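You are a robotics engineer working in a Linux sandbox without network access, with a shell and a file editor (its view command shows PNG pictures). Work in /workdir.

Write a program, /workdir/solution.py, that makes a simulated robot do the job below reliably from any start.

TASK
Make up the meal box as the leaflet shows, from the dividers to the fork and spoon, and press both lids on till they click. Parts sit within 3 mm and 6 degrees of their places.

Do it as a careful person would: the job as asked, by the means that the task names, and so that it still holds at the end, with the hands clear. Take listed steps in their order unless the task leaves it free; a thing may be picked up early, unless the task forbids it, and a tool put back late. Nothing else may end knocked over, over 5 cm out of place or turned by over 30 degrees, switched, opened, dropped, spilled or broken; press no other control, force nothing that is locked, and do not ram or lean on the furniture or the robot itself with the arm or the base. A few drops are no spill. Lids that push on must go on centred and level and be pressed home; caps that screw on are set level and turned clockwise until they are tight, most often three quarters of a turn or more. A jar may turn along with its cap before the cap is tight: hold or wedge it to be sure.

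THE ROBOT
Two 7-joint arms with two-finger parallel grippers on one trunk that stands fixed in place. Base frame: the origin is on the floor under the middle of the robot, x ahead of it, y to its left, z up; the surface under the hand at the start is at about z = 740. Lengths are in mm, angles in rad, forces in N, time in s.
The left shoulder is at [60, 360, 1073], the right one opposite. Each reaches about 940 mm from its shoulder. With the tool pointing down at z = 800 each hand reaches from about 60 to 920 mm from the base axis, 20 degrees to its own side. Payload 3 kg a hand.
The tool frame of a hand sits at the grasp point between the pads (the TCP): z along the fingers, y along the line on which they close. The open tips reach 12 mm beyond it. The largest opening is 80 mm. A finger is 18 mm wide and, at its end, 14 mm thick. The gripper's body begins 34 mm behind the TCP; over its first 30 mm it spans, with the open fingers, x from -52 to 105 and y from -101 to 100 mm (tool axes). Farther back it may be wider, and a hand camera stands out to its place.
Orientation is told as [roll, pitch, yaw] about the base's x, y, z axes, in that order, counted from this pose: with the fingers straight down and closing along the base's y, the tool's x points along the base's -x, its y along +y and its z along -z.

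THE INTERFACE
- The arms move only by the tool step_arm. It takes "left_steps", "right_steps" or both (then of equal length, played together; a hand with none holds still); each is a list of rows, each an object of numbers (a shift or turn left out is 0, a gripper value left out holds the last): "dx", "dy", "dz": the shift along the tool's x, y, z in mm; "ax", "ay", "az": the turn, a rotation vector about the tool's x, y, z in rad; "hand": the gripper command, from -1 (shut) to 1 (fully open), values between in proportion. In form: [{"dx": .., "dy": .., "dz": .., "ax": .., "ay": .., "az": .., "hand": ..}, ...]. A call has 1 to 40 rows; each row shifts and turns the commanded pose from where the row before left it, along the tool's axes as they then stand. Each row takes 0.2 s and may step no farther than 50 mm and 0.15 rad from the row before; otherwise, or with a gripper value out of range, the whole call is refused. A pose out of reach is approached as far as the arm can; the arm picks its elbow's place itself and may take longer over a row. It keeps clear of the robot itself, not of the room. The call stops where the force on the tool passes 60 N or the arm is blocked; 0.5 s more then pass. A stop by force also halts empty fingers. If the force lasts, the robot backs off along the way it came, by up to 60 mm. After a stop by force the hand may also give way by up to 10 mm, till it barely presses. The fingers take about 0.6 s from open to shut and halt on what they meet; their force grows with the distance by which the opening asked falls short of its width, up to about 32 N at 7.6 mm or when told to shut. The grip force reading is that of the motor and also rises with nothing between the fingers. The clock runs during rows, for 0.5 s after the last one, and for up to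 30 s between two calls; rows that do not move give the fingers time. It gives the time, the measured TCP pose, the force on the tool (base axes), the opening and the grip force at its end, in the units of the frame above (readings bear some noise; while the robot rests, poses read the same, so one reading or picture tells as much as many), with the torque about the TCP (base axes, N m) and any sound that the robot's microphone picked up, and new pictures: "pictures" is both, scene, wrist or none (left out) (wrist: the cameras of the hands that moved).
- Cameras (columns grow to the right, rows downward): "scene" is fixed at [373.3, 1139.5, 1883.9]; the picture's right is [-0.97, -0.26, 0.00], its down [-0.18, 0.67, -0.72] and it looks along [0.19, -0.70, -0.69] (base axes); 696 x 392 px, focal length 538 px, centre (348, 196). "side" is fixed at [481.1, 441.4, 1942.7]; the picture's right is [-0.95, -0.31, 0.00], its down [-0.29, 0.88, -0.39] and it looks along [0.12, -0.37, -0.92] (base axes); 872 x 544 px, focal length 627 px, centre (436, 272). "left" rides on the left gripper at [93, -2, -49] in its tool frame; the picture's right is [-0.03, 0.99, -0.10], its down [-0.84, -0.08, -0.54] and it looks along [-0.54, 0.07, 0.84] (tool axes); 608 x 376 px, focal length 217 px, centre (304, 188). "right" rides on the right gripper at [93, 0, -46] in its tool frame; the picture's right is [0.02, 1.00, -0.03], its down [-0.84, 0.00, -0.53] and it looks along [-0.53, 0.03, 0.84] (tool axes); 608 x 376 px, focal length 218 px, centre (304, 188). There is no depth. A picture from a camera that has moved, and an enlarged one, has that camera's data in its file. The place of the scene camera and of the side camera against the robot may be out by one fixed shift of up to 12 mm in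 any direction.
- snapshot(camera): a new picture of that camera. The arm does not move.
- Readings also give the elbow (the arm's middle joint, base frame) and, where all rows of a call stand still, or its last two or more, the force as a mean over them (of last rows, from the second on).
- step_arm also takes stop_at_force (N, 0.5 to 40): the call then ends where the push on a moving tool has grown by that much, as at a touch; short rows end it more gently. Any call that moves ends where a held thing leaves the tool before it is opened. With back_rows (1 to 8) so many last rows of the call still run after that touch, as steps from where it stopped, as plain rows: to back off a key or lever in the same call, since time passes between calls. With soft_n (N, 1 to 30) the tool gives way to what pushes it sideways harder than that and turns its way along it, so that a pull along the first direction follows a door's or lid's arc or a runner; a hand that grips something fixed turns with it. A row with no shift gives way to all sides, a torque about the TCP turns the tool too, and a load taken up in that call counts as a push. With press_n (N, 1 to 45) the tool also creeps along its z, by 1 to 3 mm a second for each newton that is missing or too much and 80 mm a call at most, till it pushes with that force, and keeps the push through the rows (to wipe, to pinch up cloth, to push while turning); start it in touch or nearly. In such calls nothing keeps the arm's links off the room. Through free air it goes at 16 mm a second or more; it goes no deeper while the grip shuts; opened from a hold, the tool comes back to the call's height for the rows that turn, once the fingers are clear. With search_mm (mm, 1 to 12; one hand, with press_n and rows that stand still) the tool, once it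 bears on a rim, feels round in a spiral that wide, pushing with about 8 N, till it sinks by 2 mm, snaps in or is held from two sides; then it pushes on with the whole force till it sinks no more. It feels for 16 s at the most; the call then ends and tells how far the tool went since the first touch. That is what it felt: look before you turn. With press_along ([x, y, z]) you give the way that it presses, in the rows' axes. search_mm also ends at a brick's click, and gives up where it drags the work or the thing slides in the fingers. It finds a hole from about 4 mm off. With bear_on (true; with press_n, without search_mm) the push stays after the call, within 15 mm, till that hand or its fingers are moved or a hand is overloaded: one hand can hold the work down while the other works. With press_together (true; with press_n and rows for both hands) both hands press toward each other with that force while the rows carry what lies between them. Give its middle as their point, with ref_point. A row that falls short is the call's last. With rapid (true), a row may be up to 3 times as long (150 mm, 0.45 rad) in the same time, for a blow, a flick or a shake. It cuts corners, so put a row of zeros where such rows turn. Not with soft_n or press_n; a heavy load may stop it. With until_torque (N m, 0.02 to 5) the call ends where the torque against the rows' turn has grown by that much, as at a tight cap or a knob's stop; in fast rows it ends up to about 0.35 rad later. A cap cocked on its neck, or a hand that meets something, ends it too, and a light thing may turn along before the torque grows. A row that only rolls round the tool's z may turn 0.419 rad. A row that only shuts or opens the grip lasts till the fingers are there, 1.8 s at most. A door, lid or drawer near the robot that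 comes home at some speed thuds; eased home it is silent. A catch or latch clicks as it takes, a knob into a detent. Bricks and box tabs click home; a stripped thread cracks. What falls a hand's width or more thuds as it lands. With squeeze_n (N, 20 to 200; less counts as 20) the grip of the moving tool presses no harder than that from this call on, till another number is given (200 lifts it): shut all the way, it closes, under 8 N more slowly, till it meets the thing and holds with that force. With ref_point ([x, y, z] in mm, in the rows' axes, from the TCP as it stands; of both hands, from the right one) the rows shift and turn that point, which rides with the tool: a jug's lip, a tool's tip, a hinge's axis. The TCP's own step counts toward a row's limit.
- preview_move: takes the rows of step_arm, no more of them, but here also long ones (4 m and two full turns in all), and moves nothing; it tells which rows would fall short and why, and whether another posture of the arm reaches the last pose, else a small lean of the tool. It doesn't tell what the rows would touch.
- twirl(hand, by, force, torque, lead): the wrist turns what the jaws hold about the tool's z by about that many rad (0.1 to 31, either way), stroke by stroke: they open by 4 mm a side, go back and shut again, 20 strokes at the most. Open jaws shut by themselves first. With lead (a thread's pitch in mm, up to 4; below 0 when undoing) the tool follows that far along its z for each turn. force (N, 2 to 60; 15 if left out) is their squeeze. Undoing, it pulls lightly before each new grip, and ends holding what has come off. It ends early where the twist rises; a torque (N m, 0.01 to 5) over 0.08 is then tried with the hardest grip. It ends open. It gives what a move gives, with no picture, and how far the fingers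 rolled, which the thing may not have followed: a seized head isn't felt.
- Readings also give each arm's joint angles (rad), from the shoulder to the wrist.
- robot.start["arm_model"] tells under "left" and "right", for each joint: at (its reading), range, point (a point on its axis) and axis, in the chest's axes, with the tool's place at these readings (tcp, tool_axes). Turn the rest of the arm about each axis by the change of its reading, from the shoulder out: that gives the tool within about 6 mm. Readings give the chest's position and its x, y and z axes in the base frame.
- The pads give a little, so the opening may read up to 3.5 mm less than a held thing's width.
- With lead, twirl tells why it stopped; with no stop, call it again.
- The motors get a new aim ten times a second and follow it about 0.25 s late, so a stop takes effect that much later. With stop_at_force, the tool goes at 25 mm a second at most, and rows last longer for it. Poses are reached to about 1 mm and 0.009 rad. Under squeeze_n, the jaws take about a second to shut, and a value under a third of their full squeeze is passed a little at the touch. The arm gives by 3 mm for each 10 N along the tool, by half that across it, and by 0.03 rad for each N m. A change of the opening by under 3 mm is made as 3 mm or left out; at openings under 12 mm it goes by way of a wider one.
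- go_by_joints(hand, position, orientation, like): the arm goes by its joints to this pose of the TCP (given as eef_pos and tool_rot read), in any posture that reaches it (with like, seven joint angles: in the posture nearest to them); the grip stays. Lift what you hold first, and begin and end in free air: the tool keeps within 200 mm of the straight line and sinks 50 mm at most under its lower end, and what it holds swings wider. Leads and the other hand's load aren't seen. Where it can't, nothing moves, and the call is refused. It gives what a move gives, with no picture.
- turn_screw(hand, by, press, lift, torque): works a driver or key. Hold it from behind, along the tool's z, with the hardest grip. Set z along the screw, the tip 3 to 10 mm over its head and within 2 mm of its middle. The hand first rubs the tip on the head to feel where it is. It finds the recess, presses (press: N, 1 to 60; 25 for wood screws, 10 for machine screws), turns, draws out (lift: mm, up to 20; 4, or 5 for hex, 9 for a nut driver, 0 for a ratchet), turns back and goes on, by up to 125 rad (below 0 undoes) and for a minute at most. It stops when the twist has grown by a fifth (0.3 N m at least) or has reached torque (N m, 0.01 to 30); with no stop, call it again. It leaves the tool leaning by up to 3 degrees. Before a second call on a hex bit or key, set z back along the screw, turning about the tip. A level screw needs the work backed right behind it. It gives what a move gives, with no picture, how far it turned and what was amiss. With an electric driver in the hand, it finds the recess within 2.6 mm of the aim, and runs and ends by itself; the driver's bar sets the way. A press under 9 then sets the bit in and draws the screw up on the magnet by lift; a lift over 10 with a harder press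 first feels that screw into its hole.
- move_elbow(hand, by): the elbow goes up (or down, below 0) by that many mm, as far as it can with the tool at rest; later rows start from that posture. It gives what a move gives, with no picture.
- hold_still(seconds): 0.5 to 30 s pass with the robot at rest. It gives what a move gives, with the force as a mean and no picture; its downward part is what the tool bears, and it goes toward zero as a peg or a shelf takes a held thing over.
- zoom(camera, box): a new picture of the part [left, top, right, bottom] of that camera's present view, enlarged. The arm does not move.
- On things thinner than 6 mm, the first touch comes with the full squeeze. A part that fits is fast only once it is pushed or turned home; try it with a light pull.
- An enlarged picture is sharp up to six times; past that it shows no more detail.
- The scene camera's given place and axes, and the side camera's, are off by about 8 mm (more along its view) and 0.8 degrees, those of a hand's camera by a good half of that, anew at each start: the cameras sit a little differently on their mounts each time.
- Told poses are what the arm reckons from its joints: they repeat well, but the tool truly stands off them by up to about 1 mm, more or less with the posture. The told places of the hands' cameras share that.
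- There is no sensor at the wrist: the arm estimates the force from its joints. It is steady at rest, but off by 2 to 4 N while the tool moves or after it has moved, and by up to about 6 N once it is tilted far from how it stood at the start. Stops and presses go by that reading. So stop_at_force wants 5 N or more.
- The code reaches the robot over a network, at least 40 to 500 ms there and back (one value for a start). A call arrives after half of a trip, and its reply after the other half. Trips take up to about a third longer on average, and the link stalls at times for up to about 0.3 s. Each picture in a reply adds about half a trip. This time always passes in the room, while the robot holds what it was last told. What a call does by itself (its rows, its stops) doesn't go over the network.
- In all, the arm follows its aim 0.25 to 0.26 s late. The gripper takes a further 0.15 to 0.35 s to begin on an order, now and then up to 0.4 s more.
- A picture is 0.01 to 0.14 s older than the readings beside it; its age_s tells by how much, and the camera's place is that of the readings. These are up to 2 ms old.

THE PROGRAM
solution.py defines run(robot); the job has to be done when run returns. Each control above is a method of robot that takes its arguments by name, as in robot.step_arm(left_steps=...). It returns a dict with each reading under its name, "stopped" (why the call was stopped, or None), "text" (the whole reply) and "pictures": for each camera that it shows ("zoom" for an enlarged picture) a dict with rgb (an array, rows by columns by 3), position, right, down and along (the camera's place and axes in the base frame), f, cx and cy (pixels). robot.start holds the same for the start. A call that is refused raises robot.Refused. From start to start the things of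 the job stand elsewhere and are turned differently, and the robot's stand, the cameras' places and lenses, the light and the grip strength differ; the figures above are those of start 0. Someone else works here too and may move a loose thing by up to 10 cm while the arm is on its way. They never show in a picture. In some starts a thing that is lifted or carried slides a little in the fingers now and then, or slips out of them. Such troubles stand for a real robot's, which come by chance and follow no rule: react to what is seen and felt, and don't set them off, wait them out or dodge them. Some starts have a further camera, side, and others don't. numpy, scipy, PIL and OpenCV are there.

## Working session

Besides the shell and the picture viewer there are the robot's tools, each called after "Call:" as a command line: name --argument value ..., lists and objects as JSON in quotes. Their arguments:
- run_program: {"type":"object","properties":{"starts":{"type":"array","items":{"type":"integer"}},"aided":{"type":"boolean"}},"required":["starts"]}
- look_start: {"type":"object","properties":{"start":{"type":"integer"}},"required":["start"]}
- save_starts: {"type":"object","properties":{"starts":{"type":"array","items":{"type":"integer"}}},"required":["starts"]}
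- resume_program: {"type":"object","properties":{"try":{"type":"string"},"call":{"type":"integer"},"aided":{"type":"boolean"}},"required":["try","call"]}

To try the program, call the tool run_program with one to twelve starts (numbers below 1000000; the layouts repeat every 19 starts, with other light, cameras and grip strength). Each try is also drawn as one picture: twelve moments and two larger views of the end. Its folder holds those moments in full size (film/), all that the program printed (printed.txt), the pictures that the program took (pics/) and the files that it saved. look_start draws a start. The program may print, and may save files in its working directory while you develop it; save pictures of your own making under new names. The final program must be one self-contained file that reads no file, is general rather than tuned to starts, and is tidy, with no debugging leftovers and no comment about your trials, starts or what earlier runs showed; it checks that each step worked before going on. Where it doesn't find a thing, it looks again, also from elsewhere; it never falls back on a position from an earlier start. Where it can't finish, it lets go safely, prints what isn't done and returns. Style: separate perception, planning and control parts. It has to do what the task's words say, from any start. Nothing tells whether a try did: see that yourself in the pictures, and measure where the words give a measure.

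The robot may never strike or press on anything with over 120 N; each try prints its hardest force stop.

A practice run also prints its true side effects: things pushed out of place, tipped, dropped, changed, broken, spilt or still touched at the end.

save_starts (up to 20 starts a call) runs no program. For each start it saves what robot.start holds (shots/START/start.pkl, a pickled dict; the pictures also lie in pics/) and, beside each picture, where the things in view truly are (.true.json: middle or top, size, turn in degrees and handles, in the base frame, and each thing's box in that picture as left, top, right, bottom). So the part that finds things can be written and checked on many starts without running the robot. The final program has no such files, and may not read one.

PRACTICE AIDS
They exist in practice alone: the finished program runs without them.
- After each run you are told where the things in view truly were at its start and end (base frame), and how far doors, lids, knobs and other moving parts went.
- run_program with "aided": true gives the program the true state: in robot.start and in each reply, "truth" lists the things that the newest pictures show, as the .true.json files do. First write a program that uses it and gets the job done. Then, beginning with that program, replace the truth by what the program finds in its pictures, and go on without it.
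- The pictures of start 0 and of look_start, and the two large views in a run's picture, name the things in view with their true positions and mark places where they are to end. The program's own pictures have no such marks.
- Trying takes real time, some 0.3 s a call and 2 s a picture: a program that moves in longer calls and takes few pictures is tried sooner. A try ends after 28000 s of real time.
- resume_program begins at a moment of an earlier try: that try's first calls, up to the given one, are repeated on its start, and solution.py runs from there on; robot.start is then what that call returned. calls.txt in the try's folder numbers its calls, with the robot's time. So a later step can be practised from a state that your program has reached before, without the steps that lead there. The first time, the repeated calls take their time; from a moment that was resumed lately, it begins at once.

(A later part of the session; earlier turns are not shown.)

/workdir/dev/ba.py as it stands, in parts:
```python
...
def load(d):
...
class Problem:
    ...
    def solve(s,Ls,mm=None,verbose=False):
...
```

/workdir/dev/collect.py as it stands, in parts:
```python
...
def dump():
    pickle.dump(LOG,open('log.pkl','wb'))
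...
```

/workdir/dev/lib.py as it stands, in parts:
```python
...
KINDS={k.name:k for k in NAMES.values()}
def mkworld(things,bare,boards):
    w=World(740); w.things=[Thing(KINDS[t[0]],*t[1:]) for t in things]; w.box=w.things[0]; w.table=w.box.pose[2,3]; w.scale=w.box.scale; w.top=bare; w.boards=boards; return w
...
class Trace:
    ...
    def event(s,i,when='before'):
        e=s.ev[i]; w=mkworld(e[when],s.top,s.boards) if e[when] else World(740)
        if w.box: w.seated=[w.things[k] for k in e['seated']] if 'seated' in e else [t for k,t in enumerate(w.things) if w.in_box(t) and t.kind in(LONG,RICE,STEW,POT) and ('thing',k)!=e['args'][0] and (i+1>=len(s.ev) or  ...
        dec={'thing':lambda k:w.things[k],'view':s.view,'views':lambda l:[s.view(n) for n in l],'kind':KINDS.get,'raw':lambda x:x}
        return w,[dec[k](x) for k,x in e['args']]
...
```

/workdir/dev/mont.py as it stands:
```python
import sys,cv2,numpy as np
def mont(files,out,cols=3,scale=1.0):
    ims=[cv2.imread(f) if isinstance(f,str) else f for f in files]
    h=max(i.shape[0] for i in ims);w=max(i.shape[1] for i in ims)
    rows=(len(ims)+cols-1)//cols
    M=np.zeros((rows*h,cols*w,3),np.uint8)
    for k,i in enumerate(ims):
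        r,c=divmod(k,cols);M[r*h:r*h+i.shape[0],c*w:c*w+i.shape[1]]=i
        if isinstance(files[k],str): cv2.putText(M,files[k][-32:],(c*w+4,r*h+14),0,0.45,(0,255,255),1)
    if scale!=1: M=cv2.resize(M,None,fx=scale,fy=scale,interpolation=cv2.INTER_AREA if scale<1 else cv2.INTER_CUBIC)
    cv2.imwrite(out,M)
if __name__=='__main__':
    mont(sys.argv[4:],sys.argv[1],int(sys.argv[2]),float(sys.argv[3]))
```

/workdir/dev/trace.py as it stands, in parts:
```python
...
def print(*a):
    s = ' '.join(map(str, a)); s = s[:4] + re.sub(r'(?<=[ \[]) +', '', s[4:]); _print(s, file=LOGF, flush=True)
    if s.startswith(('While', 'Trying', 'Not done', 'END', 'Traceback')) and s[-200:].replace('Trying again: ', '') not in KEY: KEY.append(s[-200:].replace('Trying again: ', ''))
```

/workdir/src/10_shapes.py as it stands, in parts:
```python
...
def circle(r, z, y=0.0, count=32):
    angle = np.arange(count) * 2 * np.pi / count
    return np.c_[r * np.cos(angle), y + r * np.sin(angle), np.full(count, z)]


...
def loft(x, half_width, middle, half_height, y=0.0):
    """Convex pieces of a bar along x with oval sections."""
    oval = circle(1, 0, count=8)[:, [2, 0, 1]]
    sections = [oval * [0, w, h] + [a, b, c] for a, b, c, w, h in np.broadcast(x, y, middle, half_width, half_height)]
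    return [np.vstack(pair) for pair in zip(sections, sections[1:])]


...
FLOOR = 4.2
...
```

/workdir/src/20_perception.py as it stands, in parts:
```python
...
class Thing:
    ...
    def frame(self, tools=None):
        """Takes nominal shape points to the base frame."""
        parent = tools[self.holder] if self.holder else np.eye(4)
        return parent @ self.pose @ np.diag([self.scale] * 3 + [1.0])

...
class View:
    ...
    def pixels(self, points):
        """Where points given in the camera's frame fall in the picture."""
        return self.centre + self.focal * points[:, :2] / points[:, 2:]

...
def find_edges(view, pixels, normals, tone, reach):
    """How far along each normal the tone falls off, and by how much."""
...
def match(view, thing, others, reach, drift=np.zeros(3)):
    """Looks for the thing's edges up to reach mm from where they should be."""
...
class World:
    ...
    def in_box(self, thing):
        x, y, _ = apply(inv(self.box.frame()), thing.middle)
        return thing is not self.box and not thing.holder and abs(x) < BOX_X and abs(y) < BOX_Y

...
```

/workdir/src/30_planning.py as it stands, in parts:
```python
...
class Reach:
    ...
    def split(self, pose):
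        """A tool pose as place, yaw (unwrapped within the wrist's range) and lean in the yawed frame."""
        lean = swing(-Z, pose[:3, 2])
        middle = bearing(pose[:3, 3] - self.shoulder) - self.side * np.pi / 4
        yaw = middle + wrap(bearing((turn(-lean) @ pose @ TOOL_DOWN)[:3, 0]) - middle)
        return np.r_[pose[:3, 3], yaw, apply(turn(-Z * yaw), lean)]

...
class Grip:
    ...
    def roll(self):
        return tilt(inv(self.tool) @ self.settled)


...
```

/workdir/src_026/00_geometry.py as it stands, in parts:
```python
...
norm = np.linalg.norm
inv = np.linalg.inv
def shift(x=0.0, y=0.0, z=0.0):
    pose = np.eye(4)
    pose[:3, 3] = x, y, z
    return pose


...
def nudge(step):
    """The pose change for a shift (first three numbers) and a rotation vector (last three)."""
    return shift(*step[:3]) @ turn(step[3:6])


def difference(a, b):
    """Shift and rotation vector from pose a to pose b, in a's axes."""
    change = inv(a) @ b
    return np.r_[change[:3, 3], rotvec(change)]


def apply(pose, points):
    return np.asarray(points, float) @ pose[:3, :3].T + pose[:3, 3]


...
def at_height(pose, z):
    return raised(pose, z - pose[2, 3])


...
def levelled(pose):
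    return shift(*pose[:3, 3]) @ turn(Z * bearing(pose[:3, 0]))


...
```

View /workdir/view/a.png

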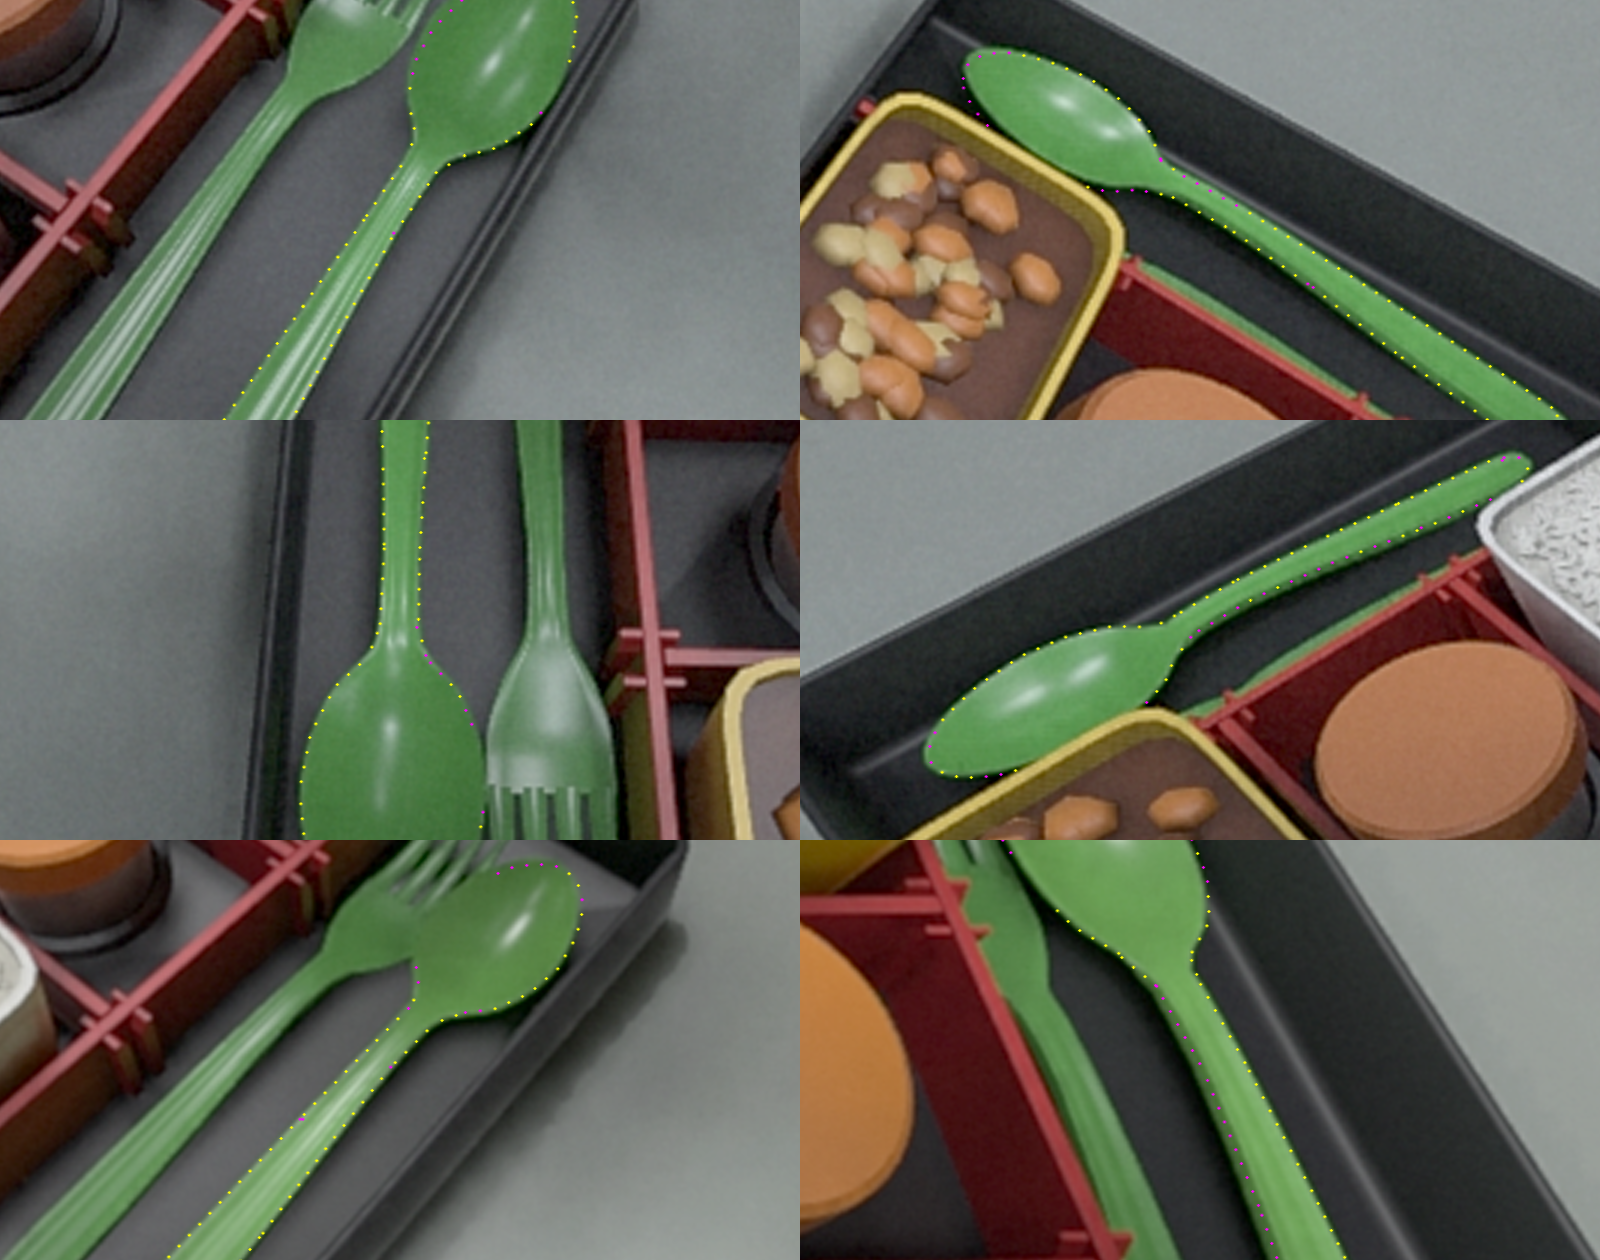

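```bash
cd /workdir/dev && cat > shapefit.py <<'E'
"""shapefit.py spoon|fork : refits the loft parameters to edge points of saved views"""
from lib import *
from scipy.optimize import least_squares
name=sys.argv[1]; K=KINDS[name]
if not os.path.exists(f'edges_{name}.pkl'):
    D=[]
    for d in sorted(glob.glob('/workdir/runs/02[67]_*')):
        t=Trace(d); cnt=collections.Counter()
        for i,e in enumerate(t.ev):
            if e['name'] in('measure','measure_load') and e['after'][e['args'][0][1]][0]==name:
                w=mkworld(e['after'],t.top,t.boards); th=w.things[e['args'][0][1]]; key=(e['name'],bool(w.in_box(th))); cnt[key]+=1
                if cnt[key]!=(2 if key[1] else 1): continue
                w,a=t.event(i,'after'); th=a[0]; vs=[]
                for v in (a[1] if len(a[1])==2 else a[1][1::2]):
                    m=match(v,th,w.things,2.0)
                    if len(m.points)<20: continue
                    px=v.pixels(m.points); off,drop=find_edges(v,px,m.normals,'green',max(3,int(2*v.focal/np.median(m.points[:,2])))); ok=drop>.15
                    if ok.mean()>.6: vs.append((inv(v.camera)@th.frame(v.tools),((px+off[:,None]*m.normals)[ok]-v.centre)/v.focal,m.points[ok,2]))
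                flat=None
                if key[1]: flat=difference(th.pose,at_height(levelled(th.pose),w.table+FLOOR*w.scale))
                if len(vs)==2: D.append((d,vs,flat))
    pickle.dump(D,open(f'edges_{name}.pkl','wb'))
D=pickle.load(open(f'edges_{name}.pkl','rb')); print(len(D))
if name=='spoon':
    P=dict(w=(2.6,6.5,7,6.2,4.7,3.7,3.85,6),m=(2.2,2.1,2.6,4.95,8.3,10.1,9.4,7.7),h=(1.2,1.8,1.9,1.9,1.9,2,1.9,1.6),rw=(6,12.1,16.15,17.4,15.4,11.45,7.1,2.2),rz=(8.3,)*8,b=(19,12.5,51,8,5,51),e=(78.3,))
    def pieces(p):
        e=p['e'][0]; rim=loft((26,32,41,51,62,71,76,e),p['rw'],p['rz'],.7); b=p['b']
        return loft((-e,-74,-64,-42,-18,4,20,26),p['w'],p['m'],p['h'])+[np.vstack(rim+[circle(1,z,count=12)*(u,v,1)+(x,0,0) for (u,v,x),z in((b[:3],3.6),(b[3:],.4))])]
else:
    P=dict(w=(2.6,6.4,7,6.2,4.6,3.6,3.8,6.7,11.6,12.6,12.7),m=(2,2.1,2.2,4.6,8,10.1,8.4,5.6,3.3,2,1.3),h=(1.2,1.8,1.9,1.9,1.9,2,1.9,1.6,1.2,1,1),ty=(10.2,9.4,8.9),tz=(1.3,3.1,9.1),e=(82.,))
    def pieces(p):
        e=p['e'][0]; T=[loft((49,66,e),(2.2,2,.7),p['tz'],(1,1,.6),s*p['ty']) for s in(-1,1)]
        return loft((-e,-78,-68,-45,-20,2,18,25,35,43,50),p['w'],p['m'],p['h'])+[np.vstack(q) for q in zip(*T)]
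x0=np.concatenate(list(P.values())); cut=np.cumsum([len(v) for v in P.values()])[:-1]
un=lambda x:dict(zip(P,np.split(x,cut)))
def res(ps,vs,q):
    out=[]
    for k,(T,pts,z) in enumerate(vs):
        T=shift(*q[6+2*k:8+2*k])@T@nudge(q[:6]); best=np.full(len(pts),9.)
        for p in ps:
            c=apply(T,p); c=c[:,:2]/c[:,2:]; r=c[cv2.convexHull((c*1000).astype(np.float32),returnPoints=False)[:,0]]; s=np.roll(r,-1,0)-r; n=s[:,::-1]*(1,-1)/(norm(s,axis=1)[:,None]+1e-12)
            best=np.minimum(best,(pts@n.T-(r*n).sum(1)).max(1))
        out.append(best*z)
    return np.concatenate(out)
x=x0.copy(); Q=np.zeros((len(D),10)); st=np.array([.05]*3+[.001]*3+[.05]*4)
for it in range(7):
    sh=[pieces(un(x+.08*e)) for e in np.eye(len(x))]; ps=pieces(un(x)); H=np.eye(len(x))/.35**2; g=H@(x-x0); keep=[]; allr=[]
    for (d,vs,flat),q in zip(D,Q):
        r=res(ps,vs,q); w=1/(1+(r/.5)**2)**2; allr.append(r)
        A=np.array([(res(s,vs,q)-r)/.08 for s in sh]).T; B=np.array([(res(ps,vs,q+e*st)-r)/s for e,s in zip(np.eye(10),st)]).T
        pr=1/np.array([5,5,5,.3,.3,.3]+[.25]*4)**2; m=np.zeros(10)
        if flat is not None: pr[2:5]=1/np.array([.4,.003,.001])**2; m[2:5]=flat[2:5]
        C=inv(B.T@(w[:,None]*B)+np.diag(pr)); E=A.T@(w[:,None]*B); gb=B.T@(w*r)+pr*(q-m)
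        H+=A.T@(w[:,None]*A)-E@C@E.T; g+=A.T@(w*r)-E@C@gb; keep.append((C,E,gb))
    dx=-np.linalg.solve(H,g); x+=dx
    for q,(C,E,gb) in zip(Q,keep): q-=C@(gb+E.T@dx)
    r=np.concatenate(allr); print(it,np.median(abs(r)).round(3),(abs(r)<.5).mean().round(3),Q.mean(0)[:6],flush=True)
for k,v in un(x).items(): print(k,tuple(v.round(2).tolist()))
E
(timeout 560 python3 shapefit.py spoon > /tmp/s.txt 2>&1 & timeout 560 python3 shapefit.py fork > /tmp/f.txt 2>&1; wait); cat /tmp/s.txt /tmp/f.txt
```

```text
66
0 0.222 0.728 [-0.04  0.03  0.02  0.01  0.02 -0.  ]
1 0.183 0.791 [-0.04  0.01 -0.    0.01  0.01 -0.  ]
2 0.17 0.817 [-0.03 -0.01 -0.01  0.01  0.01 -0.  ]
3 0.168 0.831 [-0.04 -0.01 -0.01  0.01  0.01 -0.  ]
4 0.165 0.841 [-0.05 -0.01 -0.01  0.01  0.01 -0.  ]
5 0.164 0.85 [-0.05 -0.01 -0.01  0.01  0.01 -0.  ]
6 0.163 0.855 [-0.05 -0.01 -0.01  0.01  0.01 -0.  ]
w (3.46, 6.77, 7.13, 6.47, 4.99, 3.85, 4.12, 6.01)
m (2.11, 1.65, 1.99, 4.11, 7.48, 9.78, 9.22, 7.8)
h (1.18, 1.9, 1.87, 1.87, 2.25, 2.24, 2.24, 1.6)
rw (6.32, 12.27, 16.34, 17.57, 15.58, 11.54, 7.51, 2.48)
rz (8.4, 8.48, 8.7, 8.91, 9.16, 9.34, 9.24, 9.29)
b (19.05, 12.1, 50.98, 8.0, 5.0, 51.0)
e (78.96,)
72
0 0.191 0.757 [-0.03 -0.08 -0.13 -0.01  0.01 -0.  ]
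1 0.152 0.81 [ 0.   -0.11 -0.15 -0.01  0.01 -0.  ]
2 0.148 0.827 [ 0.03 -0.12 -0.17 -0.02  0.01 -0.  ]
3 0.148 0.841 [ 0.05 -0.12 -0.18 -0.02  0.01 -0.  ]
4 0.15 0.854 [ 0.08 -0.12 -0.19 -0.01  0.01 -0.  ]
5 0.153 0.866 [ 0.1  -0.12 -0.19 -0.01  0.01 -0.  ]
6 0.154 0.877 [ 0.12 -0.12 -0.19 -0.01  0.01 -0.  ]
w (3.2, 6.59, 7.09, 6.38, 5.03, 3.79, 4.03, 6.72, 11.6, 12.62, 12.73)
m (1.8, 1.71, 1.86, 4.12, 7.41, 9.52, 8.34, 5.72, 3.63, 2.22, 2.1)
h (0.87, 2.3, 1.87, 1.86, 2.07, 2.8, 2.12, 1.55, 1.15, 0.99, 1.0)
ty (10.26, 9.44, 9.05)
tz (1.42, 4.05, 10.08)
e (82.23,)
```

```bash
cd /workdir && wc -l src/* && cat src/10_shapes.py
```

```text
   100 src/00_geometry.py
   241 src/10_shapes.py
   609 src/20_perception.py
   521 src/30_planning.py
   208 src/40_control.py
   524 src/50_job.py
  2203 total


# ======================================================================================
# Shapes: the parts at their nominal size (origin at the middle of the foot) and the hand
# ======================================================================================

def oblong(a, b, r, z):
    """Corners of a level rectangle with half-sides a and b, rounded with radius r."""
    angle = (np.arange(4)[:, None] + np.linspace(0, 1, 4)).ravel() * np.pi / 2
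    centres = np.repeat([(1, 1), (-1, 1), (-1, -1), (1, -1)], 4, axis=0) * [a - r, b - r]
    return np.c_[centres + r * np.c_[np.cos(angle), np.sin(angle)], np.full(16, z)]


def circle(r, z, y=0.0, count=32):
    angle = np.arange(count) * 2 * np.pi / count
    return np.c_[r * np.cos(angle), y + r * np.sin(angle), np.full(count, z)]


def border(a, b, z, count=6):
    """Points spread over the sides of a level rectangle."""
    t = np.linspace(-0.8, 0.8, count)
    return np.vstack([grid(a * t, (-b, b), [z]), grid((-a, a), b * t, [z])])


def loft(x, half_width, middle, half_height, y=0.0):
    """Convex pieces of a bar along x with oval sections."""
    oval = circle(1, 0, count=8)[:, [2, 0, 1]]
    sections = [oval * [0, w, h] + [a, b, c] for a, b, c, w, h in np.broadcast(x, y, middle, half_width, half_height)]
    return [np.vstack(pair) for pair in zip(sections, sections[1:])]


class Body:
    """A rigid shape made of convex pieces, each given by its corners."""

    def __init__(self, pieces, spacing=4.0):
        self.pieces = pieces
        hulls = [ConvexHull(piece) for piece in pieces]
        planes = [np.unique(hull.equations.round(3), axis=0) for hull in hulls]
        self.planes = np.vstack(planes)
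        self.first_planes = np.cumsum([0] + [len(p) for p in planes[:-1]])
        self.corners = np.vstack(pieces)
        self.low, self.high = self.corners.min(0), self.corners.max(0)
        self.skin = np.vstack([self._spread(hull, spacing) for hull in hulls])

    @staticmethod
    def _spread(hull, spacing):
        points = [hull.points]
        for a, b, c in hull.points[hull.simplices]:
            t = grid(*(np.linspace(0, 1, int(length / spacing * 1.5) + 2)
                       for length in (max(norm(b - a), norm(c - a)), norm(c - b))))
            points.append(a + t[:, :1] * (b - a + t[:, 1:] * (c - b)))
        points = np.vstack(points)
        return points[np.unique(np.floor(points / spacing), axis=0, return_index=True)[1]]

    def _heights(self, points):
        return points @ self.planes[:, :3].T + self.planes[:, 3]

    def distance(self, points, limit):
        """How near the points come to the shape (below 0: inside it), up to a limit."""
        near = points[((points > self.low - limit) & (points < self.high + limit)).all(1)]
        if not len(near):
            return limit
        return min(limit, np.maximum.reduceat(self._heights(near), self.first_planes, axis=1).min())

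    def hides(self, eye, points, margin):
        """Which of the sight lines from the eye to the points pass through the shape."""
        a, b = self._heights(eye) - margin, self._heights(points) - margin
        crossing = a / np.where(a == b, 1e-9, a - b)
        enter = np.where(a > 0, np.where(b < 0, crossing, 2.0), 0.0)
        leave = np.where((a <= 0) & (b > 0), crossing, 1.0)
        return (np.maximum.reduceat(enter, self.first_planes, axis=1)
                < np.minimum.reduceat(leave, self.first_planes, axis=1)).any(1)


@dataclass(eq=False)
class Outline:
    """Convex pieces whose joint silhouette (or only their overlap) stands out by a tone."""
    tone: str
    pieces: list
    overlap: bool = False


@dataclass(eq=False)
class Pattern:
    """Points of a thing that show a colour and points round them that do not, for a first search."""
    colour: str
    grain: float
    on: np.ndarray
    off: np.ndarray


@dataclass(eq=False)
class Kind:
    name: str
    body: Body
    outlines: list
    pattern: Pattern = None
    folds: int = 1                      # how many times it looks the same in one turn about z; 0 if round
    faces: tuple = (np.eye(4),)         # the ways in which it can lie on a level surface
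    scales: bool = True                 # whether it shares the size factor of the set
    opaque: Body = None                 # what blocks the view, if not the whole body


FLOOR = 4.2
WALL = 3.0
BOX_X, BOX_Y, BOX_Z = 98.0, 90.0, 30.0
RING_Y, RING_Z = 36.0, 9.3
DIVIDER_Z, RIB_X = 24.7, 29.5
TUB_X, TUB_Y, TUB_Z = 28.8, 46.6, 43.7
POT_R, POT_Z, POT_TAPER = 22.15, 33.85, 0.079
CAP_R, CAP_Z = 25.6, 12.5
COVER_Z, HANDLE_Y, HANDLE_Z = 36.0, 6.72, 57.8
BOARD_Z = 9.5


def box_kind():
    arc = np.linspace(0, np.pi / 2, 4)
    rings = [(1.5 * (1 - np.cos(t)), BOX_Z - 1.5 * (1 - np.sin(t))) for t in arc]
    rings += [(0.77 + 2.5 * (1 - np.cos(t)), 2.5 * (1 - np.sin(t))) for t in arc]
    shell = np.vstack([oblong(BOX_X - inset, BOX_Y - inset, 5.8 - inset, z) for inset, z in rings])
    pieces = [grid((-BOX_X, BOX_X), (-BOX_Y, BOX_Y), (0, FLOOR))]
    for side in (-1, 1):
        pieces += [grid((side * BOX_X, side * (BOX_X - WALL)), (-BOX_Y, BOX_Y), (0, BOX_Z)),
                   grid((-BOX_X, BOX_X), (side * BOX_Y, side * (BOX_Y - WALL)), (0, BOX_Z))]
    outlines = [Outline("dark", [shell]), Outline("light", [circle(24.7, RING_Z, RING_Y)]),
                Outline("dark", [circle(21.25, RING_Z, RING_Y)])]
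    on = np.vstack([border(80, 76, 18), border(60, 66, 18)])
    return Kind("box", Body(pieces, 8), outlines, Pattern("dark", 6, on, border(118, 114, 18)))


def divider_kind(name, half_length, ribs):
    pieces = [np.vstack([grid((-half_length, half_length), (-1.4, 1.4), (2.5, DIVIDER_Z)),
                         grid((2.2 - half_length, half_length - 2.2), (-1.4, 1.4), [0])])]
    pieces += [grid((x + 2 * side, x + 5 * side), (-5.46, 5.46), (0, 23.7)) for x in ribs for side in (-1, 1)]
    along = np.linspace(4 - half_length, half_length - 4, 11)
    ends = np.outer((-1, 1), half_length + np.array([6, 10, 14])).ravel()
    off = np.vstack([grid(along, (-12, 12), [12]), grid(along, [0], (-8, 33)), grid(ends, [0], (6, 12, 18))])
    flat = shift(z=5.46 if ribs else 1.4) @ turn(X * np.pi / 2)
    return Kind(name, Body(pieces), [Outline("red", pieces)], Pattern("red", 2.5, grid(along, [0], (5, 12, 20)), off),
                folds=2, faces=(np.eye(4), flat))


def tub_kind(name, tone, colour):
    rim = oblong(TUB_X, TUB_Y, 11.5, TUB_Z)
    outlines = [Outline(tone, [rim]), Outline("shade", [oblong(27.15, 44.05, 10.75, TUB_Z)])]
    on = np.vstack([border(22, 39, 42), border(10, 25, 42, 4)])
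    return Kind(name, Body([np.vstack([rim, oblong(26.3, 42.9, 10, 0)])]), outlines,
                Pattern(colour, 3, on, border(39, 57, 42)), folds=2)


def pot_kind():
    shell = np.vstack([circle(POT_R, POT_Z), circle(19.6, 1.7), circle(18, 0)])
    sauce = Outline("dark", [circle(21.0, POT_Z), circle(21.05, POT_Z - 3.3)], overlap=True)
    on = np.vstack([circle(15, 31, count=12), circle(7, 31, count=6)])
    return Kind("sauce pot", Body([shell]), [sauce, Outline("any", [shell])],
                Pattern("sauce", 3, on, circle(26, 33, count=16)), folds=0)


def cap_kind():
    shell = np.vstack([circle(CAP_R, 0), circle(CAP_R, CAP_Z - 1.5), circle(CAP_R - 1.5, CAP_Z)])
    on = np.vstack([circle(21, 9, count=12), circle(10, 9, count=6)])
    return Kind("pot lid", Body([shell]), [Outline("orange", [shell])],
                Pattern("orange", 3, on, circle(32, 9, count=16)), folds=0)


def cutlery_kind(name, pieces, on, off):
    over = shift(z=12) @ turn(X * np.pi)
    mirrored = [np.vstack([points, np.multiply(points, (1, -1, 1))]) for points in (on, off)]
    return Kind(name, Body(pieces), [Outline("green", pieces)], Pattern("green", 2.5, *mirrored),
                faces=(np.eye(4), over))


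def fork_kind():
    pieces = loft((-82, -78, -68, -45, -20, 2, 18, 25, 35, 43, 50),
                  (2.6, 6.4, 7, 6.2, 4.6, 3.6, 3.8, 6.7, 11.6, 12.6, 12.7),
                  (2, 2.1, 2.2, 4.6, 8, 10.1, 8.4, 5.6, 3.3, 2, 1.3),
                  (1.2, 1.8, 1.9, 1.9, 1.9, 2, 1.9, 1.6, 1.2, 1, 1))
    tines = [loft((49, 66, 82), (2.2, 2, 0.7), (1.3, 3.1, 9.1), (1, 1, 0.6), side * np.array([10.2, 9.4, 8.9]))
             for side in (-1, 1)]
    pieces += [np.vstack(pair) for pair in zip(*tines)]
    on = [(-76, 2, 2), (-60, 2, 3), (-45, 1, 5), (-25, 0, 8), (-5, 0, 10), (15, 0, 9), (30, 3, 4), (38, 7, 3),
          (46, 8, 2), (46, 2, 2), (58, 3, 2), (68, 3, 4)]
    off = [(-89, 0, 2), (-70, 12, 2), (-55, 12, 4), (-40, 11, 5), (-15, 10, 8), (10, 9, 9), (22, 12, 7), (42, 17, 2),
           (52, 17, 2), (62, 16, 3), (89, 4, 9)]
    return cutlery_kind("fork", pieces, on, off)


def spoon_kind():
    pieces = loft((-78.3, -74, -64, -42, -18, 4, 20, 26), (2.6, 6.5, 7, 6.2, 4.7, 3.7, 3.85, 6),
                  (2.2, 2.1, 2.6, 4.95, 8.3, 10.1, 9.4, 7.7), (1.2, 1.8, 1.9, 1.9, 1.9, 2, 1.9, 1.6))
    rim = loft((26, 32, 41, 51, 62, 71, 76, 78.3), (6, 12.1, 16.15, 17.4, 15.4, 11.45, 7.1, 2.2), 8.3, 0.7)
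    belly = [circle(1, z, count=12) * (a, b, 1) + (51, 0, 0) for a, b, z in ((19, 12.5, 3.6), (8, 5, 0.4))]
    on = [(-73, 2, 2), (-60, 2, 3), (-45, 1, 5), (-25, 0, 8), (-5, 0, 10), (15, 0, 9), (33, 6, 7), (42, 13, 8),
          (51, 14, 8), (60, 12, 8), (70, 6, 8), (60, 0, 6)]
    off = [(-85, 0, 2), (-70, 12, 2), (-55, 12, 4), (-40, 11, 5), (-15, 10, 8), (10, 9, 9), (20, 11, 9), (42, 22, 8),
           (60, 21, 8), (76, 14, 8), (84, 3, 9)]
    return cutlery_kind("spoon", pieces + [np.vstack(rim + belly)], on, off)


def lid_kind():
    handle = np.vstack([oblong(34.7 - inset, HANDLE_Y - inset, 2.5 - inset, z)
                        for inset, z in ((0, 37.2), (0, HANDLE_Z - 2.4), (2.3, HANDLE_Z))])
    cover = grid((-101.5, 101.5), (-93.5, 93.5), (0, COVER_Z))
    along = np.linspace(-29, 29, 7)
    off = np.vstack([grid(along, (-18, 18), [50]), grid((-45, 45), (-6, 0, 6), [50]), border(60, 40, 50, 3)])
    return Kind("box lid", Body([cover, handle], 6), [Outline("dark", [handle])],
                Pattern("dark", 3, grid(along, (-3, 3), (42, 53)), off), folds=2, opaque=Body([handle]))


def leaflet_kind():
    def face(x, z):
        points = grid(x, [0], z)
        return points + np.outer(points[:, 2] * 0.577 - 96.5, Y)

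    wedge = np.vstack([face((-210, 210), (0, 265)), grid((-210, 210), [96.5], [0])])
    on = np.vstack([face((-120, -100, -80, 80, 100, 120), (30, 55)), face((-170, -130, -70, -30, 50), [105]),
                    face((-150, -50, 50), [193])])
    off = face((-190, -165, -35, -10, 10, 35, 165, 190), (20, 50))
    return Kind("leaflet", Body([wedge], 40), [], Pattern("print", 8, on, off), scales=False)


BOX, POT, CAP, FORK, SPOON, LID = box_kind(), pot_kind(), cap_kind(), fork_kind(), spoon_kind(), lid_kind()
LONG = divider_kind("long divider", 94.45, (-RIB_X, RIB_X))
SHORT = divider_kind("short divider", 50.4, ())
RICE = tub_kind("rice tub", "white", "rice")
STEW = tub_kind("stew tub", "yellow", "stew")
LEAFLET = leaflet_kind()
DIVIDERS, CUTLERY = (LONG, SHORT), (FORK, SPOON)

# The hand in its tool frame; a finger has its own frame, with the pad's face at y = 0.
TIP, PAD_TOP, FINGER_Y, WRIST = 12.45, -5.0, 13.8, 207.0
PAD = np.vstack([oblong(8.76, 12.0, 4.3, y)[:, [0, 2, 1]] for y in (0, 9.44)]) + (0, 0, TIP - 12.0)
PAD[:, 2] = np.maximum(PAD[:, 2], PAD_TOP)
FINGER = Kind("finger", Body([grid((-9, 9), (0, 14.2), (-5, TIP)),
                              np.vstack([grid((-9, 9), (0, 14.2), [-5]), grid((-10.5, 10.5), (2, 25), (-23, -36))])], 2.5),
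              [Outline("dark", [PAD])], scales=False)
PALM = Kind("hand", Body([np.vstack([grid((-14, 14), (-94, 94), [-33]), grid((-22, 22), (-102, 102), [-42]),
                                     grid((-32, 32), (-102, 102), [-95])]),
                          grid((-53, -25), (-16, 16), (-44, -95)), grid((80, 114), (-25, 25), (-39, -95)),
                          grid((20, 90), (-22, 22), (-62, -100)),
                          np.vstack([circle(48, z, count=12) for z in (-95, -260)])], 7), [], scales=False)
```

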